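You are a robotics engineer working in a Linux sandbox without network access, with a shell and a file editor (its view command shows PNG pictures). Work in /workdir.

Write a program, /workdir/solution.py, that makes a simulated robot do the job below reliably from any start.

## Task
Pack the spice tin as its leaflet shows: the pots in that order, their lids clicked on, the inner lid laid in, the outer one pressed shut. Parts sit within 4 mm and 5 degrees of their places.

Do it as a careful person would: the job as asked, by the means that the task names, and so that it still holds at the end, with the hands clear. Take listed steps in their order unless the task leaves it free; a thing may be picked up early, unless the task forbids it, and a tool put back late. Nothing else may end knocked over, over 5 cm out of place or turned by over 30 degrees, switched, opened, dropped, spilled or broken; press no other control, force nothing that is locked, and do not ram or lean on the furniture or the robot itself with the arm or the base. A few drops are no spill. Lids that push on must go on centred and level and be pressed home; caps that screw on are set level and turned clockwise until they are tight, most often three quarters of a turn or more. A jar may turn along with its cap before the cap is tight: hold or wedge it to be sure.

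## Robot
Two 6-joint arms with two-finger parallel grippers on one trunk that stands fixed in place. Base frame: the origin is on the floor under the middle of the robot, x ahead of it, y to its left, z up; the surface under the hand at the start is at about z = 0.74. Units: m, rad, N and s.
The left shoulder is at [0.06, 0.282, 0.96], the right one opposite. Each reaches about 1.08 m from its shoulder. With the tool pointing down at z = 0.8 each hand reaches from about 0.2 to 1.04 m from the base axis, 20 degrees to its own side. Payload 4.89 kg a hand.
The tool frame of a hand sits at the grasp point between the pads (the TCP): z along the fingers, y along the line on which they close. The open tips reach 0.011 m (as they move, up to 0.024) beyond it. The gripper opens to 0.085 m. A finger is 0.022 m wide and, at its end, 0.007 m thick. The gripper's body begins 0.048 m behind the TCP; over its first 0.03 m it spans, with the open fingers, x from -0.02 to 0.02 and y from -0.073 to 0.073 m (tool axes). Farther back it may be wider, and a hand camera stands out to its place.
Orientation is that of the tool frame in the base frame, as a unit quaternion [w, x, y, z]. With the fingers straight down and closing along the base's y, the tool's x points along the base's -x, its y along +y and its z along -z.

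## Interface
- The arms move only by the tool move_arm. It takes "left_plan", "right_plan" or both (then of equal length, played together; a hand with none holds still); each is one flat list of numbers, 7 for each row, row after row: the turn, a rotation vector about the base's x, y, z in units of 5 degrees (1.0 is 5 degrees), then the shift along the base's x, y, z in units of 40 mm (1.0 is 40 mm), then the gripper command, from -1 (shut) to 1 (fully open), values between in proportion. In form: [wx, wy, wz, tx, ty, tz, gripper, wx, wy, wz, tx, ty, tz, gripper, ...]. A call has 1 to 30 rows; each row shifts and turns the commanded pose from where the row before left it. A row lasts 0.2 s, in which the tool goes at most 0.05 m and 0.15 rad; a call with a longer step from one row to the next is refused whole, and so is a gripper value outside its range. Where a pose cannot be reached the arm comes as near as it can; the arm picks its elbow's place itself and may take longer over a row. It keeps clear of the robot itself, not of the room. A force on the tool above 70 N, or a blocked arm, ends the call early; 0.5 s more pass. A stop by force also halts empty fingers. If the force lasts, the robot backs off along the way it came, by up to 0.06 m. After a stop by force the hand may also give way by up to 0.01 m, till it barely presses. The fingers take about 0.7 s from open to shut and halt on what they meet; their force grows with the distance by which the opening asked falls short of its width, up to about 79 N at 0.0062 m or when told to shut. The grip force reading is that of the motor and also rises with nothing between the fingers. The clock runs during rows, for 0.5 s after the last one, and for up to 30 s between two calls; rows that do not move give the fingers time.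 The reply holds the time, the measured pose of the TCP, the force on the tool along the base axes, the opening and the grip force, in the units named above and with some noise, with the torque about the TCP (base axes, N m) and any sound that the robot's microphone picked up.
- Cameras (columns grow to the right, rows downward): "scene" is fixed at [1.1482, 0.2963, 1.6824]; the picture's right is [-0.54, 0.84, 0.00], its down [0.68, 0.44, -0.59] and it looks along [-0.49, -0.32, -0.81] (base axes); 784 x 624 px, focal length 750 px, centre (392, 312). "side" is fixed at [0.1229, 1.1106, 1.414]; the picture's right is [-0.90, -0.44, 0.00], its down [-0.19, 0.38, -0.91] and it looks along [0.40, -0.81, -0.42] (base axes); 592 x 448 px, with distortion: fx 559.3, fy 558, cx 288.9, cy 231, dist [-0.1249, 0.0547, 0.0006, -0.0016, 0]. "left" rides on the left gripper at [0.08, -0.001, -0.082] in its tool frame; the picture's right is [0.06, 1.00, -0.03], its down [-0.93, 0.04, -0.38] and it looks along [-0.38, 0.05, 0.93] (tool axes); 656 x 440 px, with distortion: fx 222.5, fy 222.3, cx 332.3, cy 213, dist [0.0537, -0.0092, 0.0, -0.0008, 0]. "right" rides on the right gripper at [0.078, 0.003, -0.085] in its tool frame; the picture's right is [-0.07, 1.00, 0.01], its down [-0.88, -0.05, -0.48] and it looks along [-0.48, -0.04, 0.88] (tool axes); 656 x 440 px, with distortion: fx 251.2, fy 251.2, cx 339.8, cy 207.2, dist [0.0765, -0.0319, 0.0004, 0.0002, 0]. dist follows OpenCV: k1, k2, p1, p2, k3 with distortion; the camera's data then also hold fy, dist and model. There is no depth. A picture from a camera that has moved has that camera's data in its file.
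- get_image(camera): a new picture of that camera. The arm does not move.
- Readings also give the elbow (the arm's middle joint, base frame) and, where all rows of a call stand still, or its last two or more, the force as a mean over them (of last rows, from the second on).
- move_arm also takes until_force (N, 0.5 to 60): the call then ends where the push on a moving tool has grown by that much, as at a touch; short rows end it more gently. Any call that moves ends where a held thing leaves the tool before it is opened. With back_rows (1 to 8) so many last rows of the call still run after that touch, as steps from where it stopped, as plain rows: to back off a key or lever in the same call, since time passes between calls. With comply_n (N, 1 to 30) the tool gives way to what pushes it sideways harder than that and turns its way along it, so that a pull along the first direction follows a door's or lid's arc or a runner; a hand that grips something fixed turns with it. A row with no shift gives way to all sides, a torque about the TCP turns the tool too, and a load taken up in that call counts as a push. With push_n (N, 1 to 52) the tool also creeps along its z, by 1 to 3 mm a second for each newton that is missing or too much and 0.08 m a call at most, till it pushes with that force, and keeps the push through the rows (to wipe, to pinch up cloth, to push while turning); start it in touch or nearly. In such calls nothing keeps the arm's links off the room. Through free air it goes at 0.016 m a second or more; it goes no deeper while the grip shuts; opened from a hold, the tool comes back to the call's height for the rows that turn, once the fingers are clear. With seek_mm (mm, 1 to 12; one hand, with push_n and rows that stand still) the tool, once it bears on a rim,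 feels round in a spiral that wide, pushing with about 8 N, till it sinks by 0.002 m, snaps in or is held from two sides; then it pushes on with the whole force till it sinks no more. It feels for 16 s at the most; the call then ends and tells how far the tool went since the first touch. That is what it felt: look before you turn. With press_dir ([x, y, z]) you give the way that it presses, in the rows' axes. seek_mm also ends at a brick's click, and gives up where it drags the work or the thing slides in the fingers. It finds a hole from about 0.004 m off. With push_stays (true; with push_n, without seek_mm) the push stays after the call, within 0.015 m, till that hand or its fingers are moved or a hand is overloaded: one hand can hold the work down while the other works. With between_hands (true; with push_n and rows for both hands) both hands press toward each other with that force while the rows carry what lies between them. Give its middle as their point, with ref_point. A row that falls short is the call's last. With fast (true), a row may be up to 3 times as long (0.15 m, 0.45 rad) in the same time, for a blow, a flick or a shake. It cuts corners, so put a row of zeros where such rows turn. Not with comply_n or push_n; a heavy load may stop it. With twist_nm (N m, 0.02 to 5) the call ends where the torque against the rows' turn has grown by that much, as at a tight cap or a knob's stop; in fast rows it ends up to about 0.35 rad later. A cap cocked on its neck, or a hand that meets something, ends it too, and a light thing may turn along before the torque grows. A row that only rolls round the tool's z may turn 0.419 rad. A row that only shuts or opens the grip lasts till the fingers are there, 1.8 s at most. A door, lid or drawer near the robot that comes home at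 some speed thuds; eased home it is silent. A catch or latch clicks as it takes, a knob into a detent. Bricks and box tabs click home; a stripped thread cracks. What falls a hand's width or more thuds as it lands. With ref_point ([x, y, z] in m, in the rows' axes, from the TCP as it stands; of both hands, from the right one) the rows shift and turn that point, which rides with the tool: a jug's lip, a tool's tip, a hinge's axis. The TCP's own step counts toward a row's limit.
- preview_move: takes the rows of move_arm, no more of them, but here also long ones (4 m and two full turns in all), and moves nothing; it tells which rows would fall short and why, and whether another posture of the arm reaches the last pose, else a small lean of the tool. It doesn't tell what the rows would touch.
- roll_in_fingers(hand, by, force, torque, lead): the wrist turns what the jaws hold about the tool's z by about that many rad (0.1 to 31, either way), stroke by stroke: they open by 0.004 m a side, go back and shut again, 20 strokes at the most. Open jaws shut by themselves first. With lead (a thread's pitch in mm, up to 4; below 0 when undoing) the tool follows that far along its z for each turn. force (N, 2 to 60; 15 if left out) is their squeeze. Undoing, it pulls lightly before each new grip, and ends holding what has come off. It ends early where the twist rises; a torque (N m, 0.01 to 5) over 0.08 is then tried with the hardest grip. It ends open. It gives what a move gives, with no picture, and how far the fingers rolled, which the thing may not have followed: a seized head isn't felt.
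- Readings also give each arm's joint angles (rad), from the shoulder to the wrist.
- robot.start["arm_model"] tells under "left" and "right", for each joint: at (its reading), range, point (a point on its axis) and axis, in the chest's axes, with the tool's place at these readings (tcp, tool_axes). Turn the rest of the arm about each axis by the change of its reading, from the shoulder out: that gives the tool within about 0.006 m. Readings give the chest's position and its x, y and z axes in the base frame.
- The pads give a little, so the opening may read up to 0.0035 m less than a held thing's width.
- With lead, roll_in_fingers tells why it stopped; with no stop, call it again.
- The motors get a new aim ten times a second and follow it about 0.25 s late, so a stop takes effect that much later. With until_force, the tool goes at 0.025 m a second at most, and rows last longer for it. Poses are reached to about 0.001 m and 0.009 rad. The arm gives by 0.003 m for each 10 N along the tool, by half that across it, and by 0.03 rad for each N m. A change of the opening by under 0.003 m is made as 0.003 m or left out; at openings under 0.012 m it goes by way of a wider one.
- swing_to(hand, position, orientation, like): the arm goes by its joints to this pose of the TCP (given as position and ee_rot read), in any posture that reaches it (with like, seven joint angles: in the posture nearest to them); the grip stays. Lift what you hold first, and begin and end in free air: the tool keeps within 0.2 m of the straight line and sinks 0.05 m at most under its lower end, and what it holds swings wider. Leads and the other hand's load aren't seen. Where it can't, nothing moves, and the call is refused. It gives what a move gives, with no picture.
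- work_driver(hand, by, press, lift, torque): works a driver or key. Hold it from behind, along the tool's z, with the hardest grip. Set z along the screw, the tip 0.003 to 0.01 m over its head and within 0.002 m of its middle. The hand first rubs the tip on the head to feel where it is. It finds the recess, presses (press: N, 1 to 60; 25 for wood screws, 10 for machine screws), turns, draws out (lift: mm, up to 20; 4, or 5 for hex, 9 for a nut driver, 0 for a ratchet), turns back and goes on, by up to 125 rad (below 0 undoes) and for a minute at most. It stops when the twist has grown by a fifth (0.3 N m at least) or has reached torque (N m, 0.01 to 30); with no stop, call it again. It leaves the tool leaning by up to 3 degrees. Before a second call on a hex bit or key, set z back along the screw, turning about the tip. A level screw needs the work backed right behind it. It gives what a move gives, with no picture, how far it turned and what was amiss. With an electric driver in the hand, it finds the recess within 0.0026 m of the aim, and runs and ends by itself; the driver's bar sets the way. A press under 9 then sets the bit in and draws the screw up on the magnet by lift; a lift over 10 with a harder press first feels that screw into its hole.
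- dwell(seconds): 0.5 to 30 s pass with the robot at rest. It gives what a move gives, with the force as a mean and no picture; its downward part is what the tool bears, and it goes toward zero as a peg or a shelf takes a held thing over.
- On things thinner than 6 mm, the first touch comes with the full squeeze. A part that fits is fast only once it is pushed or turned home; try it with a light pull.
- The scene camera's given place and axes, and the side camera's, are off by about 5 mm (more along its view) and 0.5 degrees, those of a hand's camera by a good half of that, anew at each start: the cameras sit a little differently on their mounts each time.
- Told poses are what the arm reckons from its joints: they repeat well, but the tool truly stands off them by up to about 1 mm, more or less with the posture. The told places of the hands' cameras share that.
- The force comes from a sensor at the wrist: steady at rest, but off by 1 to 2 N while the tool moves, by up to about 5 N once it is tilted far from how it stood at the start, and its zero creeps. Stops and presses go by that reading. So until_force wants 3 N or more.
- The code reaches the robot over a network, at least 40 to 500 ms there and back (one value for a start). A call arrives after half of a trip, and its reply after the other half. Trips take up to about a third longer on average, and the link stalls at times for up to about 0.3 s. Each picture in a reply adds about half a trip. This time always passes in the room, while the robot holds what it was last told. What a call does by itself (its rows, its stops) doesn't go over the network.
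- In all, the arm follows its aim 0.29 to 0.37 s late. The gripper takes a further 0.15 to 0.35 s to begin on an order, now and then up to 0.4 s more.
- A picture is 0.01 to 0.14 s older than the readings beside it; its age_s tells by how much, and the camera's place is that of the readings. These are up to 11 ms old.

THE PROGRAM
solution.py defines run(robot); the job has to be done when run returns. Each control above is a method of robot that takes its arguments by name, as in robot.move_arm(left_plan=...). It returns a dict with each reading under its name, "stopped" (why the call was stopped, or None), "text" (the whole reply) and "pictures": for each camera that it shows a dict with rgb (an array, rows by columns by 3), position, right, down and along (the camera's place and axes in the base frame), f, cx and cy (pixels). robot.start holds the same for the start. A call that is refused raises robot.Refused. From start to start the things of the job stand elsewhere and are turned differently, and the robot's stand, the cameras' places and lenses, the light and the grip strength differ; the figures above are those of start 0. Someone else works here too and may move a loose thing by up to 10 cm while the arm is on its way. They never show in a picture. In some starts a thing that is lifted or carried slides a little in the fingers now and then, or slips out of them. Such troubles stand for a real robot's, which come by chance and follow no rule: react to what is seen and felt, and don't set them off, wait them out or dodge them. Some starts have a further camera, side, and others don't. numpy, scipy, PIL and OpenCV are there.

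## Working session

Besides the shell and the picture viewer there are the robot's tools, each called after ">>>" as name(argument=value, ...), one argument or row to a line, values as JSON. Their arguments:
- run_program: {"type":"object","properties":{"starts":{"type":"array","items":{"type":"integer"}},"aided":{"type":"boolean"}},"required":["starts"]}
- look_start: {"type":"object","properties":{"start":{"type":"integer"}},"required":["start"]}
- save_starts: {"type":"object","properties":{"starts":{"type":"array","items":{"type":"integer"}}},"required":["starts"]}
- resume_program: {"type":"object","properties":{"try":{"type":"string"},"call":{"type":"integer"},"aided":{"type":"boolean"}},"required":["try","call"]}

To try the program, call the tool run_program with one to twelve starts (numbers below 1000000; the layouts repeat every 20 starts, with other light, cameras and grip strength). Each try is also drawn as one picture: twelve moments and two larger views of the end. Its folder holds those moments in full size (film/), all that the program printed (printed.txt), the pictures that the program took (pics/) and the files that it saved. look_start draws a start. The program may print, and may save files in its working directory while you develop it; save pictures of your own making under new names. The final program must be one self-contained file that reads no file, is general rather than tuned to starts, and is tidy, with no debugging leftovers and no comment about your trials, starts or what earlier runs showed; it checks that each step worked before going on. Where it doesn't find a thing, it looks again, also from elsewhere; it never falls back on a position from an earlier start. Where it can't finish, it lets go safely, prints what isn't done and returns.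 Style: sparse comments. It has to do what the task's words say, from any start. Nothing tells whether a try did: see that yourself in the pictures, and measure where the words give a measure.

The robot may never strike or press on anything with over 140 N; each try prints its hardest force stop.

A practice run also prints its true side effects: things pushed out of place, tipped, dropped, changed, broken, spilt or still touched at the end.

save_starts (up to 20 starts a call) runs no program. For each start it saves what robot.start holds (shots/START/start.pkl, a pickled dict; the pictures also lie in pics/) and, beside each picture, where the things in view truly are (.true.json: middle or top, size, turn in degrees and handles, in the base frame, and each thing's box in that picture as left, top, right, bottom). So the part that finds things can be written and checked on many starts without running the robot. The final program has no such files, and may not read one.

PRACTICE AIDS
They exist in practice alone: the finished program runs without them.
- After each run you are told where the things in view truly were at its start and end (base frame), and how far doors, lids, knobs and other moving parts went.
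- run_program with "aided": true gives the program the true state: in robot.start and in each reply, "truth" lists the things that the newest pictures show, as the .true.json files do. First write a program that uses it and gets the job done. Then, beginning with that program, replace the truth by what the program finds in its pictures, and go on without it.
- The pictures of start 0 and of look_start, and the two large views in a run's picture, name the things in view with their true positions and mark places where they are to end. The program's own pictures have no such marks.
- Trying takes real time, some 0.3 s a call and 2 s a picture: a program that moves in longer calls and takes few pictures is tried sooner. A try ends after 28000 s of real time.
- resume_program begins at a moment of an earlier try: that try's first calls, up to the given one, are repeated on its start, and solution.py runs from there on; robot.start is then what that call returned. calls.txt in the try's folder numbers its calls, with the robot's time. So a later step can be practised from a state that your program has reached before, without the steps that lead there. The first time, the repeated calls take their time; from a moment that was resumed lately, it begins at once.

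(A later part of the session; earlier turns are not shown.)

```bash
cd /workdir && cat src/g_pack.py
```

```text
# ---------------------------------------------------------------- the job

Grasp = namedtuple("Grasp", "hand lean yaw")
LEANS = np.radians([0, 5, -5, 10, -10, 15, -15, 20, -20, 25, -25])
YAWS = np.radians(np.arange(-180, 180, 15))
POT_GRIP = 5.5 * MM
RING_RADIUS = 53.4
POT_LID_SEAT, OUTER_LID_SEAT = 28.0, 58.5


def grip_pose(thing, yaw, lean):
    """Pots are taken just under the rim, as the tin leaves no room beside them; lids by their knobs."""
    tool = thing.frame @ attitude(yaw, lean)
    off_centre = 0.012 * lean
    if thing.kind == "pot":
        tips = thing.top - thing.axis * POT_GRIP
    else:
        tips = thing.level(thing.shape.body) + thing.axis * (1.5 * MM + (0.011 - abs(off_centre)) * abs(np.sin(lean)))
    return tips - tool @ [off_centre, 0, tip_reach(thing.width)], tool


def levelled_pose(hand, foot, yaw, lean):
    """The tool's pose at which the held thing stands level on this point."""
    tool = attitude(yaw, lean)
    tool = hand.load((foot, tool)).frame.T @ tool
    return foot - tool @ hand.held.foot, tool


class Packer(Table):
    def __init__(self, robot):
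        super().__init__(robot)
        self.order, self.grasp = None, None

    # ---- planning

    def best_yaw(self, hand, thing, lean, slack, obstacles, yaws=YAWS):
        """The cost and the wrist's turn for gripping a thing that stands so, the jaws wider by slack."""
        options = [(np.inf, 0.0)]
        for yaw in yaws:
            tcp, tool = grip_pose(thing, yaw, lean)
            if self.reaches(hand, tcp, tool) and self.reaches(hand, self.hover(hand, tcp, tool) + UP * 0.03, tool):
                room = self.clearance(hand, tcp, tool, thing.width + slack, obstacles)
                if room > (-1.5 * MM if hand.held else 0.0):
                    posture = hand.posture(tcp, tool)
                    in_tin = apart(thing.foot, self.tin.foot) < self.tin.radius
                    options.append((3 * np.exp(-room / (2.5 * MM)) + 0.1 * abs(posture.roll) + posture.stretch
                                    + 3 * in_tin * apart(tcp + tool @ hand.mount.place, self.tin.foot), yaw))
        return min(options)

    def best_placing(self, hand, goal, lean, slack=0.006):
        obstacles = self.loose + self.fitted + [self.tin] + [
            pot for pot in self.packed if pot.kind == "capped pot" and pot is not goal]
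        offset = goal.foot - self.tin.foot
        radial = np.arctan2(offset[1], offset[0]) if apart(offset, (0, 0)) > 0.02 else 0.0
        obstacles = [thing for thing in obstacles if str(thing) != str(goal)]
        return self.best_yaw(hand, goal, lean, slack, obstacles, YAWS + radial)

    def plan(self, thing, foot):
        """The best grasp by which one hand can take a thing and stand it level on that point, or None."""
        best, grasp = np.inf, None
        others = [other for other in self.things if other is not thing and str(other) != str(thing)
                  or apart(other.foot, thing.foot) > thing.radius and other.kind == "pot lid"]
        for lean in LEANS:
            for hand in self.hands:
                if 5 * abs(lean) + 1 < best:
                    cost, yaw = self.best_yaw(hand, thing, lean, 0.014, others)
                    if cost < best:
                        cost += 5 * abs(lean) + self.best_placing(hand, thing.copy(foot, UP), lean)[0]
                    if cost < best:
                        best, grasp = cost, Grasp(hand, lean, yaw)
        return grasp

    def plan_relay(self, thing, foot):
        """Where to bring a thing first, its place or a free one from which it can be taken on, and by what grasp."""
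        for _ in range(4):
            grasp = self.plan(thing, foot)
            if grasp:
                return foot, grasp
            for spot in self.free_spots(thing.radius + 0.02, (self.tin.foot[0] - 0.16, 0.0))[:80:4]:
                grasp = self.plan(thing, spot)
                if grasp and self.plan(thing.copy(spot, UP), foot):
                    return spot, grasp
            self.edges[min(self.hands, key=lambda hand: apart(hand.shoulder, thing.foot))] += 0.02
        raise Trouble(f"there is no way to bring the {thing} to its place")

    def slot(self, index):
        """Where a pot belongs. The leaflet's top is the far side; the ring keeps to the pots already in."""
        floor = self.tin.level(TIN_FLOOR)
        if index == len(RING):
            return floor
        turned = np.angle(1j * sum(complex(*(pot.foot - floor)[:2]) * np.exp(-1j * angle)
                                   for pot, angle in zip(self.packed, RING)) or 1)
        turned -= np.clip(turned, -0.015, 0.015)
        return floor + RING_RADIUS * self.unit * heading(RING[index] - np.pi / 2 + turned)

    # ---- taking

    def measure(self, thing, grasp):
        """Looks at a thing from two places, ending over it. Returns None if it is no longer there."""
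        hand, level = grasp.hand, thing.copy(axis=UP)
        tcp, tool = grip_pose(level, grasp.yaw, grasp.lean)
        over = self.hover(hand, tcp, tool)
        hand.opening = thing.width + 0.014
        beside = [over + 0.06 * heading(grasp.yaw + angle) + UP * 0.015 for angle in (0, 0.8, -0.8, 1.6, -1.6, 2.2, -2.2)]
        beside = [place for place in beside if self.reaches(hand, place, tool)
                  and self.clearance(hand, place, tool, hand.opening, []) > 0]
        self.travel(hand, (beside + [over])[0], tool)
        views = [hand.look()]
        hand.go((over, tool))
        views.append(hand.look())
        found = [other for other in self.review(views[1], thing.kind, thing.foot, 0.13) if str(other) == str(thing)
                 and apart(other.foot, thing.foot) < 0.015]
        if not found:
            self.loose = [other for other in self.loose if other is not thing]
            view = self.look_over(thing.foot, 0.12)
            if view:
                self.review(view, thing.kind, thing.foot, 0.2)
            return None
        thing = found[0]
        both = thing.copy()
        fit([both], views, np.array([6, 4, 3, 2, 1, 1]) * MM, rise=0.008, lean=0.01 if thing.kind == "pot lid" else 0.2)
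        if min(support(view, both)[0] for view in views) < 0.8 * LEAST_SCORE[thing.kind]:
            return None
        if both.tilt < 3:
            both = both.copy(both.top - UP * both.shape.height * self.unit, UP)
        thing.foot, thing.axis = both.foot, both.axis
        return thing

    def take(self, thing, grasp):
        hand, self.grasp = grasp.hand, grasp
        tcp, tool = grip_pose(thing, grasp.yaw, grasp.lean)
        near = tcp + thing.axis * (0.012 if thing.kind == "pot" else 0.022)
        self.travel(hand, self.hover(hand, near, tool), tool)
        hand.go((near, tool), step=0.02)
        if thing.kind == "pot":
            touched = hand.feel(tcp, step=4 * MM)
        else:
            # Lids are gripped just over their plates, which are felt for.
            if hand.feel(tcp - thing.axis * 0.008):
                thing.foot += thing.axis * ((hand.tcp - tcp) @ thing.axis + 1.5 * MM
                                            + tip_reach(thing.width) - tip_reach(hand.gap))
            touched = (hand.tcp - tcp) @ thing.axis > 3 * MM
            tcp = grip_pose(thing, grasp.yaw, grasp.lean)[0]
        if touched:
            raise Trouble(f"the fingers met something over the {thing}")
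        hand.go((tcp, tool))
        hand.set_jaws(thing.width - 0.015 if thing.kind == "pot" else 0.0)
        if not -0.008 < hand.gap - thing.width < 0.002:
            hand.set_jaws(thing.width + 0.014)
            raise Trouble(f"the fingers missed the {thing}")
        hand.hold(thing)
        hand.held.foot[1] = 0.0
        self.loose = [other for other in self.loose if other is not thing]
        hand.go((tcp + UP * 0.015, tool), step=0.008)

    def fetch(self, kind, foot, spice=None):
        """Takes up a thing with a hand that can stand it on that point."""
        def remoteness(thing):
            same_side = np.sign(thing.foot[1] - self.tin.foot[1]) * (foot[1] - self.tin.foot[1])
            in_the_way = apart(thing.foot, self.tin.foot) < self.tin.radius
            return apart(thing.foot, foot) - 2 * min(thing.score, 0.55) - 3 * same_side - in_the_way

        like = Thing(kind, foot, self.unit, spice=spice)
        for _ in range(10):
            if not any(str(thing) == str(like) for thing in self.loose):
                self.search(like)
            thing = min((thing for thing in self.loose if str(thing) == str(like)), key=remoteness)
            stop, grasp = self.plan_relay(thing, foot)
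            thing = self.measure(thing, grasp)
            if thing:
                self.take(thing, grasp)
                if stop is foot:
                    return grasp.hand
                self.set_down(grasp.hand, stop)
        raise Trouble(f"the {like} could not be taken")

    # ---- putting

    def inspect(self, hand, tool, rise=0.0):
        """Measures the tin, the pots in it and what the hand holds."""
        for higher in (0.0, 0.08, 0.0, 0.04):
            pose = self.vantage(hand, self.tin.level(TIN_LEDGE), tool, rise + higher)
            if pose is None:
                continue
            self.travel(hand, *pose)
            view = hand.look()
            if hand.held:
                self.check_load(hand, view)
            if self.track_tin(view):
                return
        raise Trouble("the tin was not found")

    def check_load(self, hand, view):
        """Sees how the held thing sits in the fingers; of a pot's lid they hide too much for that."""
        pose = view.tcp, view.tool
        load = hand.load(pose)
        if load.kind != "pot lid":
            fit([load], [view], np.array([4, 3, 2, 1, 1]) * MM, rise=0.002, lean=0.03)
            if support(view, load)[0] > max(LEAST_SCORE[load.kind], support(view, hand.load(pose))[0]):
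                hand.hold(load, pose)
        view.hide_thing(hand.load(pose))

    def track_tin(self, view):
        """Follows the tin and its pots; tells whether the picture was a good one of them."""
        foot, score, _ = follow(view, self.tin, (5, 3, 2, 1, 1))
        moved = score < LEAST_SCORE["tin"]
        if moved:
            foot = next(iter(self.sightings(view, "tin", self.tin.foot, 0.15)), self.tin).foot
        shift = at_height(foot - self.tin.foot, 0)
        for thing in self.packed + self.fitted + [self.tin]:
            thing.foot = thing.foot + shift
        if not moved and not self.fitted:
            for pot in self.packed:
                self.track_pot(view, pot)
        return not moved

    def track_pot(self, view, pot):
        options = [follow(view, pot, (2, 1.5, 1, 1))]
        if options[0][1] < LEAST_SCORE[pot.kind] and options[0][2] > 0.6:
            options += [follow(view, other, (2, 1, 1)) for _, other in spot(view, pot, pot.radius, 3, rise=0.0)]
        foot, score, share = max(options, key=lambda option: option[1])
        pot.score = score * (share > 0.3)
        if pot.score > 0.7 * LEAST_SCORE[pot.kind]:
            pot.foot = foot

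    def bring(self, hand, goal):
        """Carries the held thing to the tin; returns the tool's pose for standing it on goal()."""
        for again in (False, True):
            cost, yaw = self.best_placing(hand, hand.held.copy(goal(), UP), self.grasp.lean)
            if cost == np.inf:
                raise Trouble(f"the place of the {hand.held} is out of reach")
            pose = levelled_pose(hand, goal(), yaw, self.grasp.lean)
            if not again:
                self.inspect(hand, pose[1])
        self.travel(hand, self.hover(hand, *pose), pose[1])
        return pose

    def lower(self, hand, tcp, tool, start):
        """Comes in clear of the tin's ledge and feels down from start (m); returns how far short it touched."""
        inward = at_height(self.tin.foot - hand.load((tcp, tool)).foot, 0) * 0.05
        hand.go(*[(tcp + inward + UP * (start + more), tool) for more in (0.032, 0.004)], step=0.012)
        for _ in range(2):
            hand.go((tcp + UP * start, tool))
        hand.feel(tcp - UP * 0.006, force=3.5)
        return hand.tcp[2] - tcp[2]

    def let_go(self, hand):
        thing = hand.load()
        hand.held = None
        hand.set_jaws(thing.width + 0.005)
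        hand.go((hand.aim + UP * 0.02, hand.aim_tool), step=0.008)
        return thing

    def set_down(self, hand, near):
        """Stands the held thing on a free part of the mat."""
        for spot in self.free_spots(hand.held.radius + 0.015, near):
            cost, yaw = self.best_placing(hand, hand.held.copy(spot, UP), self.grasp.lean)
            if cost < np.inf:
                tcp, tool = levelled_pose(hand, spot, yaw, self.grasp.lean)
                self.travel(hand, self.hover(hand, tcp, tool), tool)
                hand.feel(tcp - UP * 0.015, force=3.5, step=4 * MM)
                self.loose.append(self.let_go(hand))
                return
        raise Trouble(f"there is no room to put the {hand.held} down")

    def press(self, hand):
        """Presses the held lid down by steps till it is heard to snap, then eases off."""
        def bear(down):
            # Under load the arm gives outward as well as upward.
            aside = np.clip((touch - hand.tcp) / 2 + (hand.force - rest) / 8000, -MM, MM) - 0.14 * down * outward
            return hand.play(hand.rows_to(hand.aim + at_height(aside, -down), hand.aim_tool, 1.8 * MM), rest=2)

        rest, touch, snapped = hand.force, hand.tcp, hand.heard_snap
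        outward = heading(hand.posture(hand.aim, hand.aim_tool).bearing)
        while not snapped and (hand.force - rest)[2] < 57 and touch[2] - hand.aim[2] < 0.05:
            stopped = bear(np.clip((61 - (hand.force - rest)[2]) / 3500, MM, 5 * MM))
            snapped = hand.heard_snap
            if stopped:
                break
        while hand.aim[2] < min(hand.tcp[2], touch[2]) - MM:
            bear(max(hand.aim[2] - hand.tcp[2] - 0.5 * MM, -7 * MM))
        return snapped

    def slide(self, pot, foot):
        """Draws a pot over the tin's floor, the fingertips laid on it."""
        gap = 34 * self.unit
        for lean in LEANS:
            cost, yaw, hand = min(((*self.best_placing(hand, pot, lean, gap - pot.width), hand) for hand in self.hands),
                                  key=lambda option: option[0] + (option[2] is not self.grasp.hand))
            if cost < np.inf:
                tcp, tool = grip_pose(pot, yaw, lean)
                hand.opening = gap
                self.travel(hand, self.hover(hand, tcp, tool), tool)
                hand.go((tcp + UP * 0.018, tool), step=0.015)
                hand.feel(tcp - UP * 0.008)
                start = hand.aim - UP * 2 * MM
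                for place in (start, start + at_height(foot - pot.foot, 0), start + at_height(foot - pot.foot, 0.008)):
                    hand.play(hand.rows_to(place, tool, MM), rest=1)
                return

    def straighten(self, rise=0.04):
        """Looks into the tin and slides any pot that stands off its place back there."""
        hand, tool = self.grasp.hand, self.grasp.hand.aim_tool
        for tolerance in np.linspace(2.4, 3.6, 10) * MM:
            self.inspect(hand, tool, rise)
            misses = [apart(pot.foot, self.slot(index)) for index, pot in enumerate(self.packed)]
            worst = int(np.argmax(misses))
            if misses[worst] < tolerance:
                return
            self.slide(self.packed[worst], self.slot(worst))
        raise Trouble(f"the {self.packed[worst]} does not stay in its place")

    # ---- the steps

    def find_kit(self):
        views = self.survey()
        self.guess_scale(views)
        self.take_stock(views)
        for hand in reversed(self.hands):
            self.calibrate(hand, views)

    def learn_order(self):
        self.order = self.read_leaflet()

    def roomiest(self, index):
        """The point by a slot that keeps farthest from the tin's wall and the pots already in."""
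        slot, radius = self.slot(index), SHAPES["pot"].radius * self.unit
        steps = np.linspace(-2.5, 2.5, 51) * MM
        points = slot + np.stack(np.meshgrid(steps, steps, 0.0), -1).reshape(-1, 3)
        gaps = [TIN_BORE * self.unit + 0.6 * MM - radius - np.hypot(*(points - self.tin.foot).T[:2])]
        gaps += [np.hypot(*(points - pot.foot).T[:2]) - 2 * radius for pot in self.packed]
        return points[np.argmax(np.minimum(np.min(gaps, 0), 1.2 * MM) - 0.2 * np.linalg.norm(points - slot, axis=1))]

    def insert_pot(self, index):
        spice, slot = self.order[index], self.slot(index)
        for pot in self.loose:
            if pot.spice == spice and np.linalg.norm(pot.foot - slot) < 0.012:
                self.loose.remove(pot)
                return pot
        hand = self.fetch("pot", slot, spice)
        for _ in range(3):
            if self.lower(hand, *self.bring(hand, partial(self.roomiest, index)), 38 * self.unit) < POT_GRIP + 0.006:
                return self.let_go(hand)
        raise Trouble(f"the {hand.held} does not go into its place")

    def pack_pot(self, index):
        if len(self.packed) == index:
            pot = self.insert_pot(index)
            self.packed.append(pot.copy(at_height(pot.foot, self.slot(index)[2]), UP))
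        for rise in (0.04, 0.02, 0.08):
            self.straighten(rise)
            if self.packed[index].score > 0.3:
                return
        raise Trouble(f"the {self.packed.pop()} is not seen in its place")

    def snap_on(self, hand, seat):
        if not any(self.lower(hand, *self.bring(hand, seat), 9 * self.unit) < 3.2 * MM and self.press(hand)
                   for _ in range(3)):
            raise Trouble(f"the {hand.held} does not snap on")

    def cap_pot(self, index):
        pot = self.packed[index]
        if pot.kind == "pot":
            hand = self.fetch("pot lid", pot.level(POT_LID_SEAT))
            self.snap_on(hand, partial(pot.level, POT_LID_SEAT))
            astray = at_height(self.slot(index) - hand.load().foot, 0)
            hand.play(hand.rows_to(hand.aim + astray, hand.aim_tool, MM), rest=1)
            self.packed[index] = Thing("capped pot", at_height(hand.load().foot, pot.foot[2]), self.unit, spice=pot.spice)
            self.let_go(hand)
        self.straighten()

    def lay_inner_lid(self):
        seat = partial(self.tin.level, TIN_LEDGE)
        hand = self.fetch("inner lid", seat())
        if all(self.lower(hand, *self.bring(hand, seat), 20 * self.unit) > 3 * MM for _ in range(4)):
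            raise Trouble("the inner lid does not go in")
        self.check_lid(hand, self.let_go(hand), seat())

    def shut_tin(self):
        seat = partial(self.tin.level, OUTER_LID_SEAT)
        hand = self.fetch("outer lid", seat())
        self.snap_on(hand, seat)
        self.check_lid(hand, self.let_go(hand), seat())

    def check_lid(self, hand, lid, seat):
        """Makes sure that a big lid lies level on its seat."""
        seen = lid
        for rise in (0.06, 0.1, 0.03):
            view = self.look_over(seat, rise, [hand] + self.hands)
            seen = next(iter(self.sightings(view, lid.kind, seat, 0.06)), seen)
            if seen is not lid and apart(seen.foot, seat) < 4 * MM and seen.foot[2] - seat[2] < 4 * MM and seen.tilt < 4:
                self.fitted.append(seen)
                return
        if seen is not lid:
            self.loose.append(seen)
            raise Trouble(f"the {lid} lies askew")
        print(f"The {lid} was felt to go home, but could not be made out afterwards.")
        self.fitted.append(lid)

    def free_hands(self):
        for hand in self.hands:
            if hand.held:
                self.set_down(hand, hand.tcp)
            if hand.lost:
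                lost, hand.lost = hand.lost, None
                self.search(lost, at_height(lost.foot, self.mat), self.tin.foot)

    def steps(self):
        yield "finding the kit", self.find_kit
        yield "reading the leaflet", self.learn_order
        for index in range(len(SPICES)):
            yield f"packing pot {index + 1}", partial(self.pack_pot, index)
        for index in range(len(SPICES)):
            yield f"clicking the lid onto pot {index + 1}", partial(self.cap_pot, index)
        yield "laying the inner lid in", self.lay_inner_lid
        yield "pressing the outer lid shut", self.shut_tin

    def attempt(self, name, step):
        for _ in range(6):
            try:
                self.free_hands()
                step()
                return True
            except Trouble as trouble:
                print(f"{name}: {trouble}")
        return False

    def withdraw(self):
        for hand in self.hands:
            self.travel(hand, hand.berth, DOWN)


def run(robot):
    packer = Packer(robot)
    steps = list(packer.steps())
    while steps and packer.attempt(*steps[0]):
        steps.pop(0)
    packer.attempt("clearing the hands", packer.withdraw)
    print("Not done: " + "; ".join(name for name, _ in steps) if steps else "The tin is packed and shut.")
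```

```bash
cd /workdir && cat src/a_geometry.py src/b_fit.py src/c_find.py src/d_leaflet.py src/z_dev.py
```

```text
"""Packs the spice tin as its leaflet shows, guided by the two hand cameras and by touch."""
from collections import namedtuple
from functools import lru_cache, partial
from itertools import chain, product

import cv2
import numpy as np
from scipy import ndimage
from scipy.optimize import linear_sum_assignment, minimize
from scipy.spatial import ConvexHull
from scipy.spatial.transform import Rotation

MM = 0.001
UP = np.array([0.0, 0.0, 1.0])
DOWN = np.diag([-1.0, 1.0, -1.0])


class Trouble(Exception):
    """A step has not worked out."""


def turn(vector):
    return Rotation.from_rotvec(vector).as_matrix()


def heading(angle):
    angle = np.asarray(angle, float)
    return np.stack([np.cos(angle), np.sin(angle), np.zeros_like(angle)], -1)


def apart(a, b):
    return float(np.hypot(a[0] - b[0], a[1] - b[1]))


def at_height(point, z):
    return np.array([point[0], point[1], z])


def wrap(angle):
    return (angle + np.pi) % (2 * np.pi) - np.pi


# ---------------------------------------------------------------- the kit

# The kit's proportions in mm, heights from a part's foot. Its scale is measured at each start.
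# A circle shows as a bright "line", or as the outline of a "dark" or "light" cylinder from low to high.
Circle = namedtuple("Circle", "shows radius high low width contrast", defaults=(0.0, 1.3, 0.12))
Shape = namedtuple("Shape", "radius body height grip_width circles")
SHAPES = {
    "tin": Shape(86.0, 67.7, 67.7, 0.0, [Circle("light", 86.0, 67.1, 67.1), Circle("line", 85.0, 67.1),
                                         Circle("line", 82.1, 53.0, width=3.6)]),
    "pot": Shape(26.0, 33.4, 33.4, 52.0, [Circle("line", 25.2, 33.0)]),
    "pot lid": Shape(25.2, 8.3, 19.5, 13.2, [Circle("dark", 6.4, 19.6, 8.3),
                                             Circle("light", 25.0, 7.7, 6.4, contrast=0.06)]),
    "capped pot": Shape(26.0, 36.3, 47.5, 13.2, [Circle("line", 25.2, 33.0), Circle("dark", 6.4, 47.6, 36.3)]),
    "inner lid": Shape(82.2, 3.0, 15.4, 19.5, [Circle("line", 80.0, 3.1, width=4.4), Circle("light", 9.6, 15.6, 3.2)]),
    "outer lid": Shape(87.0, 14.8, 31.0, 23.0, [Circle("line", 80.2, 15.0, width=13.0),
                                                Circle("dark", 11.1, 30.8, 14.8)]),
}
TIN_FLOOR, TIN_BORE, TIN_LEDGE, TIN_MOUTH = 4.0, 80.0, 53.0, 83.5


class Thing:
    """A part of the kit: the middle of its foot and the way its axis points."""

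    def __init__(self, kind, foot, unit, axis=UP, spice=None):
        self.kind, self.shape, self.unit, self.spice = kind, SHAPES[kind], unit, spice
        self.foot, self.axis = np.array(foot, float), np.array(axis, float)
        self.score = 1.0

    def __str__(self):
        return f"{self.spice} pot" if self.spice else self.kind

    def copy(self, foot=None, axis=None):
        return Thing(self.kind, self.foot if foot is None else foot, self.unit,
                     self.axis if axis is None else axis, self.spice)

    @property
    def radius(self):
        return self.shape.radius * self.unit

    @property
    def width(self):
        return self.shape.grip_width * self.unit

    @property
    def top(self):
        return self.level(self.shape.height)

    @property
    def tilt(self):
        return np.degrees(np.arccos(np.clip(self.axis[2], -1, 1)))

    @property
    def slant(self):
        """How far the edge of the foot rises over its middle."""
        return self.radius * np.hypot(*self.axis[:2])

    @property
    def frame(self):
        hinge = np.cross(UP, self.axis)
        return turn(hinge / max(np.linalg.norm(hinge), 1e-9) * np.radians(self.tilt))

    def level(self, height):
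        return self.foot + self.axis * height * self.unit

    def distance(self, points):
        """How far points keep from the space under this thing's upper faces."""
        out = np.hypot(*(points[:, :2] - self.level(self.shape.body / 2)[:2]).T)
        high = points[:, 2] - self.foot[2] - self.slant
        shape, unit = self.shape, self.unit
        if self.kind == "tin":
            rings = [(TIN_MOUTH, shape.radius, shape.height), (TIN_BORE, shape.radius, TIN_LEDGE)]
        else:
            rings = [(-1e3, shape.radius, shape.body), (-1e3, shape.grip_width / 2, shape.height)]
        return np.min([np.max([inner * unit - out, out - outer * unit, high - top * unit], 0)
                       for inner, outer, top in rings], 0)


# ---------------------------------------------------------------- the gripper

def tip_reach(gap):
    """How far the fingertips stand beyond the TCP; they swing on links of 57.5 mm."""
    return np.sqrt(0.0575 ** 2 - (gap / 2 - 0.0057) ** 2) - 0.033


def gripper_solids(gap):
    """Corners of the convex pieces of the gripper, in the tool's frame."""
    y, z = gap / 2 / MM, tip_reach(gap) / MM
    pieces = [[(11, y, z), (11, y + 7.5, z), (11, y + 7.5, z - 38), (11, y, z - 38)],
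              [(8, y, z - 3), (8, y + 9, z - 3), (9, y + 21, z - 38), (9, y, z - 38)],
              [(19, y + 1, z - 39), (19, y + 14, z - 39), (14, y + 32, z - 48), (14, 62 + y / 4, -62 - y / 2),
               (19, 38, -95), (19, 7, -80)],
              [(20, 0, -48), (20, 20, -48), (34, 32, -72), (38, 32, -130), (38, 0, -130), (38, 0, -72)]]
    return [np.vstack([np.array(piece) * [face, side, 1] for face in (1, -1)]) * MM
            for piece in pieces for side in (1, -1)]


@lru_cache(maxsize=None)
def gripper_points(gap, camera):
    """Points spread over the gripper and its camera, in the tool's frame."""
    box = np.array(camera) + 0.022 * np.array([(x, y, z) for x in (-1, 1) for y in (-1.2, 1.2) for z in (-1, 0.8)])
    points = []
    for corners in gripper_solids(gap) + [box]:
        a, b = np.triu_indices(len(corners), 1)
        points += [corners] + [corners[a] + share * (corners[b] - corners[a]) for share in (0.25, 0.5, 0.75)]
    return np.vstack(points)


# ---------------------------------------------------------------- pictures

def camera_pose(picture):
    left, _, right = np.linalg.svd(np.array([picture["right"], picture["down"], picture["along"]], float).T)
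    return np.array(picture["position"], float), left @ right


class Mount:
    """Where a hand's camera is said to sit on the tool, and the correction found for that."""

    def __init__(self, picture, tcp, tool):
        place, axes = camera_pose(picture)
        self.place, self.axes = tool.T @ (place - tcp), tool.T @ axes
        self.error, self.calibrated = np.zeros(6), False


class View:
    """A hand camera's picture, with the parts that the hand itself hides masked off."""

    def __init__(self, picture, mount, gap):
        self.mount, self.told = mount, camera_pose(picture)
        self.tool = self.told[1] @ mount.axes.T
        self.tcp = self.told[0] - self.tool @ mount.place
        self.focal = np.array([picture["f"], picture.get("fy", picture["f"])], float)
        self.centre = np.array([picture["cx"], picture["cy"]], float) - 0.5
        self.lens = np.array(picture.get("dist", np.zeros(5)), float)
        self.rgb = cv2.GaussianBlur(np.asarray(picture["rgb"], np.float32), (0, 0), 0.6)
        self.correct()
        self.clear = np.zeros(self.rgb.shape[:2], np.uint8)
        self.clear[3:-3, 3:-3] = 1
        for corners in gripper_solids(gap):
            self.hide(corners @ self.tool.T + self.tcp, 5 if mount.calibrated else 11)

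    def correct(self):
        self.place = self.told[0] + self.told[1] @ self.mount.error[:3]
        self.axes = self.told[1] @ turn(self.mount.error[3:])

    def hide(self, points, margin):
        outline = cv2.convexHull(self.project(points).round().astype(np.int32))
        cv2.fillConvexPoly(self.clear, outline, 0)
        cv2.polylines(self.clear, [outline], True, 0, 2 * margin)

    def hide_thing(self, thing):
        """Masks off what cannot be seen through: a whole pot, or a big lid's rim."""
        out = heading(np.linspace(0, 2 * np.pi, 37)) @ thing.frame.T
        rim = thing.shape.circles[0]
        inner = (rim.radius - rim.width / 2) * thing.unit if rim.radius > 50 else 0.0
        for i in range(36):
            self.hide(np.vstack([thing.level(height) + out[i:i + 2] * radius for height in (0, thing.shape.body)
                                 for radius in (inner, thing.radius)]), 2)

    def project(self, points):
        local = (points - self.place) @ self.axes
        x, y = np.moveaxis(local[..., :2] / np.maximum(local[..., 2:], 1e-3), -1, 0)
        k1, k2, p1, p2, k3 = self.lens
        r = x * x + y * y
        inside, r = r < 3.5, np.minimum(r, 3.5)
        gain = 1 + r * (k1 + r * (k2 + r * k3))
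        return np.stack([x * gain + inside * (2 * p1 * x * y + p2 * (r + 2 * x * x)),
                         y * gain + inside * (2 * p2 * x * y + p1 * (r + 2 * y * y))], -1) * self.focal + self.centre

    def pixels(self, where):
        """The colours at these pixels, and whether they are in plain view."""
        flat = where.reshape(-1, where.shape[-2], 2).astype(np.float32)
        colours = cv2.remap(self.rgb, flat, None, cv2.INTER_LINEAR, borderMode=cv2.BORDER_REPLICATE)
        seen = cv2.remap(self.clear, flat, None, cv2.INTER_NEAREST) > 0
        return colours.reshape(where.shape[:-1] + (3,)), seen.reshape(where.shape[:-1])

    def sample(self, points):
        return self.pixels(self.project(points))




# ---------------------------------------------------------------- measuring

Trace = namedtuple("Trace", "points normals found strength share")


def brightness(colours):
    return np.log(0.25 * colours[..., 0] + 0.15 * colours[..., 1] + 0.6 * colours[..., 2] + 25)


def darkness(colours):
    """High on the black knobs, low on the green mat and on all that is bright."""
    return -np.log(colours.max(-1) + 25) - np.log((colours[..., 1] + 25) / (colours[..., 0] + colours[..., 2] + 50))


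def trace(view, thing, circle, reach):
    """Seeks a circle in a picture, across its expected outline by up to reach (m)."""
    radius, unit = circle.radius * thing.unit, thing.unit
    out = heading(np.linspace(0, 2 * np.pi, int(np.clip(3 * circle.radius, 36, 150)), endpoint=False)) @ thing.frame.T
    near = (out @ (view.place - thing.foot) > radius) & (circle.shows != "line")
    points = thing.foot + out * radius + np.where(near, circle.low, circle.high)[:, None] * unit * thing.axis
    pixels = view.project(points)
    normals = (view.project(points + np.cross(thing.axis, out) * MM) - pixels)[:, ::-1] * [1, -1]
    normals /= np.linalg.norm(normals, axis=1, keepdims=True) + 1e-9
    per_mm = np.sum((view.project(points + out * MM) - pixels) * normals, 1)
    normals, per_mm = normals * np.sign(per_mm)[:, None], np.clip(np.abs(per_mm), 0.2, 4.0)[:, None]
    span = np.maximum(per_mm * reach / MM, 1.6)
    steps = np.linspace(-1, 1, 2 * int(2.5 * np.median(span)) + 3)

    def across(shift):
        return view.pixels(pixels[:, None] + normals[:, None] * (span * steps + shift)[..., None])

    half = circle.width * unit / MM * per_mm / 2 if circle.shows == "line" else 0.0
    (inside, seen_in), (outside, seen_out) = across(-half - 1.0), across(half + 1.0)
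    seen = (seen_in & seen_out).all(1)
    if circle.shows == "line":
        edge = np.maximum(half - 1.0, 0.0)
        response = (brightness(across(-edge)[0]) + brightness(across(edge)[0])
                    - brightness(inside) - brightness(outside)) / 2
    elif circle.shows == "light":
        response = brightness(inside) - brightness(outside)
    else:
        response = darkness(inside) - darkness(outside)
    response = ndimage.gaussian_filter1d(np.tanh(response / 0.4) * 0.4 * seen[:, None], 1.0, axis=0, mode="wrap")
    best, rows = np.argmax(response[:, 1:-1] * (1 - 0.3 * steps[1:-1] ** 2), 1) + 1, np.arange(len(out))
    before, peak, after = response[rows, best - 1], response[rows, best], response[rows, best + 1]
    offset = steps[best] + (steps[1] - steps[0]) * np.clip((after - before) / (2 * (2 * peak - before - after) + 1e-9), -1, 1)
    strength = np.where(peak >= np.maximum(before, after), np.clip(peak / circle.contrast, 0, 1), 0.0)
    found = pixels + normals * span * offset[:, None]
    return Trace(points[seen], normals[seen], found[seen], strength[seen], seen.mean())


def fit(things, views, reaches=(4 * MM, 2 * MM, 1 * MM), rise=0.0, lean=0.0, scale=0.0, mounts=()):
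    """Moves things till their circles match the views.

    rise (m), lean (rad) and scale (share) tell how far those are in doubt; the mounts given are corrected too.
    """
    doubt = np.array([0.02, 0.02, rise, lean, lean] * len(things) + [scale]
                     + [0.003, 0.003, 0.003, 0.006, 0.006, 0.006] * len(mounts))
    shared, moved = 5 * len(things), np.zeros(len(doubt))
    for reach in reaches:
        rows, misses, strengths = [], [], []
        for i, thing in enumerate(things):
            for view, circle in [(view, circle) for view in views for circle in thing.shape.circles]:
                points, normals, found, strength, _ = trace(view, thing, circle, reach)
                if len(points) < 8:
                    continue
                pixels = view.project(points)
                slope = np.stack([np.sum((view.project(points + step) - pixels) * normals, 1)
                                  for step in np.eye(3) * 1e-5], 1) / 1e-5
                row = np.zeros((len(points), len(doubt)))
                row[:, 5 * i:5 * i + 5] = np.hstack([slope, np.cross(points - thing.top, slope)[:, :2]])
                row[:, shared] = np.sum(slope * (points - thing.foot), 1)
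                if view.mount in mounts:
                    j = shared + 1 + 6 * mounts.index(view.mount)
                    row[:, j:j + 6] = -np.hstack([slope @ view.axes, np.cross(points - view.place, slope) @ view.axes])
                rows.append(row * doubt)
                misses.append(np.sum((found - pixels) * normals, 1))
                strengths.append(strength)
        if not rows:
            return
        rows, misses, strengths = np.vstack(rows), np.concatenate(misses), np.concatenate(strengths)
        step = np.zeros(len(doubt))
        for width in np.geomspace(reach / MM, 0.4, 5):
            weights = strengths ** 2 / (1 + ((misses - rows @ step) / width) ** 2)
            step = np.linalg.solve(rows.T * weights @ rows + np.eye(len(doubt)), rows.T * weights @ misses - moved)
        moved += step
        step = step * doubt
        for thing, change in zip(things, step[:shared].reshape(-1, 5)):
            top = thing.top + change[:3]
            thing.axis = turn([*change[3:], 0]) @ thing.axis
            thing.foot = thing.foot + top - thing.top
            thing.unit *= 1 + step[shared]
        for mount, change in zip(mounts, step[shared + 1:].reshape(-1, 6)):
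            mount.error = mount.error + change
        for view in views:
            view.correct()


# ---------------------------------------------------------------- finding

def support(view, thing):
    """How well a picture bears a thing out, from 0 to 1, and what share of it is in view."""
< truncated lines 326-331 >
...shares.append(share)
    return float(np.prod(scores) ** (1 / len(scores))), min(shares)


def follow(view, thing, reaches):
    """Measures a thing of known height anew; returns its foot, its support and the share of it in view."""
    seen, rim = thing.copy(), thing.shape.circles[0].high
    fit([seen], [view], np.array(reaches) * MM, rise=1.5 * MM)
    ray = seen.level(rim) - view.place
    foot = at_height(view.place + ray * (thing.level(rim) - view.place)[2] / ray[2], thing.foot[2])
    return (foot, *support(view, seen))


def ring_response(colours, seen, circle, per_cell):
    """How much each cell of a plan view looks like the middle of this circle."""
    cells = np.arange(-int((circle.radius + circle.width) / per_cell) - 4, 1)
    x, y = np.meshgrid(*[np.concatenate([cells, -cells[-2::-1]])] * 2, indexing="ij")
    out = np.hypot(x, y) + 1e-6
    image = ndimage.gaussian_filter(darkness(colours) if circle.shows == "dark" else brightness(colours), 1.0)
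    along_x, along_y = np.gradient(image)

    def ring(radius):
        weights = np.exp(-0.5 * ((out - radius / per_cell) / (0.8 + radius / 80)) ** 2)
        return weights / weights.sum()

    if circle.shows == "line" and circle.width < 4:
        (xx, xy), yy = np.gradient(along_x), np.gradient(along_y, axis=1)
        parts, least = [xx, xy * 2 ** 0.5, yy], circle.contrast / 16
        kernels = ring(circle.radius) * np.array([x * x, x * y * 2 ** 0.5, y * y]) / out ** 2
    else:
        edges = ring(circle.radius)
        if circle.shows == "line":
            edges = (ring(circle.radius + circle.width / 2) - ring(circle.radius - circle.width / 2)) / 2
        parts, least, kernels = [along_x, along_y], circle.contrast / 8, edges * np.array([x, y]) / out
    weight = seen / (np.linalg.norm(parts, axis=0) + least)
    return -sum(cv2.filter2D((part * weight).astype(np.float32), -1, kernel, borderType=cv2.BORDER_CONSTANT)
                for part, kernel in zip(parts, kernels))


def spot(view, like, reach, count, rise=0.004):
    """The likeliest things of one kind in a picture, within reach of where like stands, as (score, thing)."""
    cell = (1.0 if like.shape.radius < 50 else 1.5) * like.unit
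    cells = np.arange(-reach - like.radius, reach + like.radius, cell)
    grid = np.stack([*np.meshgrid(cells, cells, indexing="ij"), np.zeros((len(cells),) * 2)], -1)
    response = 0.0
    for circle in like.shape.circles:
        height = circle.high if circle.shows == "line" else (circle.high + circle.low) / 2
        response += ring_response(*view.sample(grid + like.foot + UP * height * like.unit), circle, cell / like.unit)
    response[np.linalg.norm(grid, axis=-1) > reach] = 0
    peaks = np.argwhere((response == ndimage.maximum_filter(response, 15)) & (response > 0.08))
    found = []
    for peak in sorted(map(tuple, peaks), key=lambda peak: -response[peak])[:count]:
        thing = like.copy(like.foot + grid[peak], UP)
        fit([thing], [view], (3 * MM, 2 * MM, MM), rise=rise, lean=0.05 * (like.kind == "pot"))
        score = rating(view, thing)
        if rise and like.kind == "pot" and 0.2 < score < 0.8:
            tilted = thing.copy()
            fit([tilted], [view], np.array([7, 6, 5, 3, 2, 1]) * MM, rise=0.01, lean=0.2)
            if tilted.tilt < 35 and abs(tilted.foot[2] - like.foot[2]) < 0.025 and rating(view, tilted) > score + 0.1:
                thing, score = tilted, rating(view, tilted) - 0.1
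        found.append((score, thing))
    return sorted(found, key=lambda pair: -pair[0])


def rating(view, thing):
    """The support, less for what is partly hidden and more for salt, against which a rim hardly shows."""
    score, share = support(view, thing)
    if thing.kind == "pot":
        lightness, redness, yellowness = spice_tone(view, thing)
        around = view.sample(thing.top + 1.4 * thing.radius * heading(np.linspace(0, 6, 24)))[0]
        score += 0.2 * (np.hypot(redness, yellowness) < 0.22 and lightness > np.percentile(tone(around)[:, 0], 70) + 0.12)
    return score * min(1.0, share / 0.7)


SPICES = {"orange": (135, 74, 38), "red": (100, 32, 33), "brown": (67, 57, 42), "green": (73, 95, 49),
          "black": (31, 30, 33), "yellow": (135, 111, 25), "white": (141, 157, 164)}


def tone(colours):
    """Lightness, redness and yellowness."""
    red, green, blue = np.moveaxis(np.log(np.asarray(colours, float) + 30), -1, 0)
    return np.stack([0.3 * (red + green), 1.2 * (red - green), 0.6 * (green - blue)], -1)


def spice_tone(view, pot):
    colours, seen = view.sample(pot.level(27.4) + disc(0, 0, 14 * pot.unit) @ pot.frame[:, :2].T)
    return tone(np.median(colours[seen] if seen.any() else colours, 0))


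def disc(x, y, radius):
    turns = np.arange(40)
    return np.array([x, y]) + radius * np.sqrt(turns / 39)[:, None] * heading(2.4 * turns)[:, :2]


# ---------------------------------------------------------------- the leaflet

# Places on the sheet in sheet widths, from the middle of its lower edge: across, up, radius.
DRAWINGS = [(u, v, 0.071) for u in (-0.359, -0.121, 0.119) for v in (0.308, 0.517)] + [
    (0.359, 0.517, 0.08), (-0.240, 0.119, 0.089), (0.239, 0.110, 0.081)]
RING = np.radians(30 + 60 * np.arange(6))
FROM_ABOVE = [(0.239 + 0.049 * np.cos(angle), 0.110 + 0.049 * np.sin(angle), 0.014) for angle in RING] + [
    (0.239, 0.110, 0.019)]
STEP_ICONS = [(u, 0.626, 0.007) for u in (-0.155, -0.091, -0.026, 0.084, 0.149, 0.215, 0.454)]
SHEET_HEIGHT = 0.72


class Leaflet:
    """The sheet on its stand; pose is x, y, z of its lower edge's middle, turn, slope and width."""

    def __init__(self, pose):
        self.pose = np.asarray(pose, float)
        facing, slope = self.pose[..., 3], self.pose[..., 4:5]
        self.across = heading(facing - np.pi / 2)
        self.upward = heading(facing) * np.cos(slope) + UP * np.sin(slope)

    def at(self, places):
        u, v = np.asarray(places, float).T[..., None]
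        return self.pose[..., None, :3] + self.pose[..., None, 5:] * (
            u * self.across[..., None, :] + v * self.upward[..., None, :])

    def distance(self, points):
        offset, width = points - self.pose[:3], self.pose[5]
        return np.max([offset @ np.cross(self.across, self.upward), np.abs(offset @ self.across) - width / 2,
                       offset[:, 2] - SHEET_HEIGHT * width * self.upward[2]], 0)

    def likeness(self, views):
        """Correlation of the pictures with white paper, darker drawings and a darker surround."""
        out, run = heading(np.arange(12) * np.pi / 6)[:, :2], np.linspace(0.03, 0.97, 16)
        border = np.array([(share - 0.5, 0) for share in run] + [(u, 0.5 * share) for u in (-0.5, 0.5) for share in run])
        inward = np.repeat([(0, 1), (1, 0), (-1, 0)], len(run), 0)
        dark = np.vstack([(u, v) + share * r * out for u, v, r in DRAWINGS for share in (0.6, 0.9)]
                         + [border - gap * inward for gap in (0.008, 0.03)])
        white = np.vstack([(u, v) + share * r * out for u, v, r in DRAWINGS for share in (1.1, 1.3)]
                          + [border + gap * inward for gap in (0.008, 0.035)])
        expected, total = np.repeat([0.0, 1.0], [len(dark), len(white)]), 0.0
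        for view in views:
            colours, seen = view.sample(self.at(np.vstack([dark, white])))
            count = seen.sum(-1, keepdims=True) + 1e-6
            a, b = [seen * (x - np.sum(x * seen, -1, keepdims=True) / count) for x in (colours.min(-1), expected)]
            total += np.sum(a * b, -1) / np.sqrt(np.sum(a * a, -1) * np.sum(b * b, -1) + 1) * seen.mean(-1) ** 0.25
        return total / len(views)


def find_leaflet(views, tin):
    grid = np.meshgrid(tin.foot[0] + np.arange(0.08, 0.34, 0.015), tin.foot[1] + np.arange(-0.36, 0.3, 0.015),
                       tin.foot[2], np.radians(np.arange(-30, 31, 7.5)), np.radians(60), 0.41)
    poses, steps = np.stack(grid, -1).reshape(-1, 6), np.array([0.01, 0.01, 0.003, 0.06, 0.02, 0.02])
    scores = np.concatenate([Leaflet(part).likeness(views) for part in np.array_split(poses, 20)])
    found = []
    for pose in poses[np.argsort(-scores)[:5]]:
        best = minimize(lambda x: 0.001 * x[2:] @ x[2:] - Leaflet(pose + x * steps).likeness(views), np.zeros(6),
                        method="Nelder-Mead", options=dict(initial_simplex=np.eye(7, 6), xatol=0.03, maxfev=400))
        found.append((-best.fun, Leaflet(pose + best.x * steps)))
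    return max(found, key=lambda pair: pair[0])


def read_order(view, leaflet, patches):
    """The spices that these seven patches show, or None where they are not all in plain view."""
    samples = [view.sample(leaflet.at(disc(*patch))) for patch in patches]
    if not all(seen.all() for _, seen in samples):
        return None
    printed, real = tone([np.median(colours, 0) for colours, _ in samples]), tone(list(SPICES.values()))
    printed, real = [(tones - tones.mean(0)) / (tones.std(0) + 1e-6) for tones in (printed, real)]
    costs = np.sum((printed[:, None] - real) ** 2, -1)
    rows, columns = linear_sum_assignment(costs)
    return [list(SPICES)[column] for column in columns] if costs[rows, columns].max() < 2.0 else None


# ================= DEV =================
import pickle as _pk, time as _time, traceback as _tb
np.set_printoptions(precision=1, suppress=True, linewidth=220)
import builtins as _b
_F = open('dev.txt', 'w')
def print(*a, **k):
    if 'file' in k: return _b.print(*a, **k)
    _b.print(*a, file=_F, flush=True)
    if not str(a[0]).startswith(('  ', '==')): _b.print(' '.join(map(str, a))[:110] if 'Traceback' not in str(a[0]) else a[0][-600:])
class _Robot:
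    def __init__(s, robot):
        s.r = robot; s.start = robot.start; s.Refused = robot.Refused; s.n = 0; s.truth = robot.start.get('truth', []); s.t = 0; s.log = []; s.calls = open('moves.txt', 'w')
    def move_arm(s, **k):
        r = s.r.move_arm(**k); s.n += 1; s.t = r['time']
        h = 'left' if 'left_plan' in k else 'right'
        p = np.array(k[h + '_plan']).reshape(-1, 7)
        print(s.n, r['time'], h[0], len(p), 'd', p[:, 3:6].sum(0) * 40, 'uf' if 'until_force' in k else '', 'p', np.array(r[h + '_position']) * 1e3, 'F', r[h + '_contact_force'], 'M', r[h + '_moment'], 'gap', r[h + '_finger_gap'], r[h + '_finger_force'], r.get('heard') or '', r['stopped'] or '', file=s.calls, flush=True)
        if r.get('heard') and 'snap' not in str(r['heard']) or r['stopped'] and 'as much as was asked' not in r['stopped']: print('  !!', s.n, r.get('heard'), r['stopped'])
        return r
    def dwell(s, **k):
        s.n += 1; return s.r.dwell(**k)
    def get_image(s, camera):
        r = s.r.get_image(camera=camera); s.n += 1; s.truth = r.get('truth', [])
        h = [h for h in _P.hands if h.side == camera][0]
        s.log.append(dict(n=s.n, hand=camera, truth=s.truth, gap=h.gap, state=_state()))
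        return r
def _state():
    d = lambda t: None if t is None else (t.kind, t.foot.copy(), t.unit, t.axis.copy(), t.spice)
    return dict(mat=_P.mat, unit=_P.unit, tin=d(_P.tin), leaflet=_P.leaflet and _P.leaflet.pose, outline=_P.mat_outline, tones=dict(_P.tones), order=_P.order,
                **{k: [d(t) for t in getattr(_P, k)] for k in ('loose', 'packed', 'fitted')},
                hands={h.side: dict(place=h.mount.place, axes=h.mount.axes, error=h.mount.error.copy(), cal=h.mount.calibrated, held=d(h.held), edge=_P.edges[h], berth=h.berth, lane=h.lane) for h in _P.hands})
def _err(t):
    c = [x for x in _R.truth if (t.spice + ' ' in x['name'] if t.spice else t.kind + '$' in x['name'] + '$')]
    if not c: return ''
    mid = t.level(16.7 if t.spice else t.shape.height / 2); x = min(c, key=lambda x: np.linalg.norm(x['centre'] - mid))
    return 'err%s tilt %.0f/%s' % ((mid - x['centre']) * 1e3, t.tilt, x['tilt'])
def _wrap(cls, name, after=None, before=None):
    f = getattr(cls, name)
    def g(self, *a, **k):
        b = before(self, *a, **k) if before else None
        r = f(self, *a, **k)
        if after: after(self, r, b, *a, **k)
        return r
    setattr(cls, name, g)
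def _init(s, r, b, *a):
    global _P; _P = s
_wrap(Packer, '__init__', _init)
_wrap(Packer, 'attempt', before=lambda s, name, step: print('==', name, 'call', _R.n, 't', _R.t))
_wrap(Packer, 'guess_scale', lambda s, r, b, v: print('  scale %.3f mat %.4f' % (s.unit * 1e3, s.mat)))
_wrap(Packer, 'take_stock', lambda s, r, b, v: print('  stock', [(str(t), round(float(t.score), 2)) for t in s.things], [round(float(e), 3) for e in s.edges.values()]))
_wrap(Packer, 'calibrate', lambda s, r, b, h, v: print('  calib', h.side, 'k %.4f mat %.4f' % (s.unit * 1e3, s.mat), h.mount.axes @ h.mount.error[:3] * 1e3, [(round(x['size'][0] / .172, 3), x['foot_top_z'][0]) for x in _R.start.get('truth', []) if 'spice tin' in x['name']]))
_wrap(Packer, 'read_leaflet', lambda s, r, b: print('  order', r))
_wrap(Packer, 'measure', lambda s, r, b, t, g: print('  measure', _R.n, t, g.hand.side, 'lean %.0f yaw %.0f' % (np.degrees(g.lean), np.degrees(g.yaw)), r and (r.foot * 1e3), r and _err(r)))
_wrap(Packer, 'take', lambda s, r, b, t, g: print('  took gap-w %.1f F %s dz %.1f' % ((g.hand.gap - t.width) * 1e3, g.hand.reading[g.hand.side + '_finger_force'], (t.foot[2] - s.mat) * 1e3)))
_wrap(Packer, 'check_load', lambda s, r, b, h, v: h.held and print('  load', _R.n, 'sup %.2f' % b[1], 'change', (h.held.foot - b[0].foot) * 1e3, np.degrees(h.held.axis - b[0].axis)[:2], 'before', b[2], 'after', _err(h.load((v.tcp, v.tool)))), lambda s, h, v: (h.held.copy(), support(v, h.load((v.tcp, v.tool)))[0], _err(h.load((v.tcp, v.tool)))))
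_wrap(Packer, 'track_tin', lambda s, r, b, v: print('  tin', _R.n, r, 'moved', (s.tin.foot - b)[:2] * 1e3, 'sup %.2f %.2f' % support(v, s.tin), _err(s.tin)[:19], 'pots', ' '.join('%.1f/%.0f' % (apart(p.foot, s.slot(i)) * 1e3, p.score * 100) for i, p in enumerate(s.packed))), lambda s, v: s.tin.foot.copy())
_wrap(Packer, 'lower', lambda s, r, b, h, tcp, *a: print('  lower', _R.n, 'over %.1f' % (r * 1e3), 'off', (h.tcp - tcp)[:2] * 1e3))
_wrap(Packer, 'press', lambda s, r, b, h: print('  press', r, 'calls', _R.n - b[1], 'moved', (h.tcp - b[0]) * 1e3), lambda s, h: (h.tcp, _R.n))
_wrap(Packer, 'slide', lambda s, r, b, p, f: print('  SLIDE', _R.n, p, (f - p.foot)[:2] * 1e3))
_wrap(Packer, 'set_down', lambda s, r, b, h, n: print('  SETDOWN', _R.n, s.loose[-1], s.loose[-1].foot * 1e3))
_wrap(Packer, 'search', lambda s, r, b, t, *a: print('  SEARCH', t, b, _R.n, s.loose[-1], s.loose[-1].foot * 1e3, _err(s.loose[-1])), lambda s, *a: _R.n)
_wrap(Packer, 'check_lid', lambda s, r, b, h, l, seat: print('  lid', _R.n, (s.fitted[-1].foot - seat) * 1e3, 'tilt %.1f' % s.fitted[-1].tilt))
_run = run
def run(robot):
    global _R
    _R = _Robot(robot); t0 = _time.process_time()
    try: _run(_R)
    except Exception: print(_tb.format_exc())
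    print('cpu %.0f calls %d time %s' % (_time.process_time() - t0, _R.n, _R.t))
    _pk.dump(_R.log, open('log.pkl', 'wb'))
```

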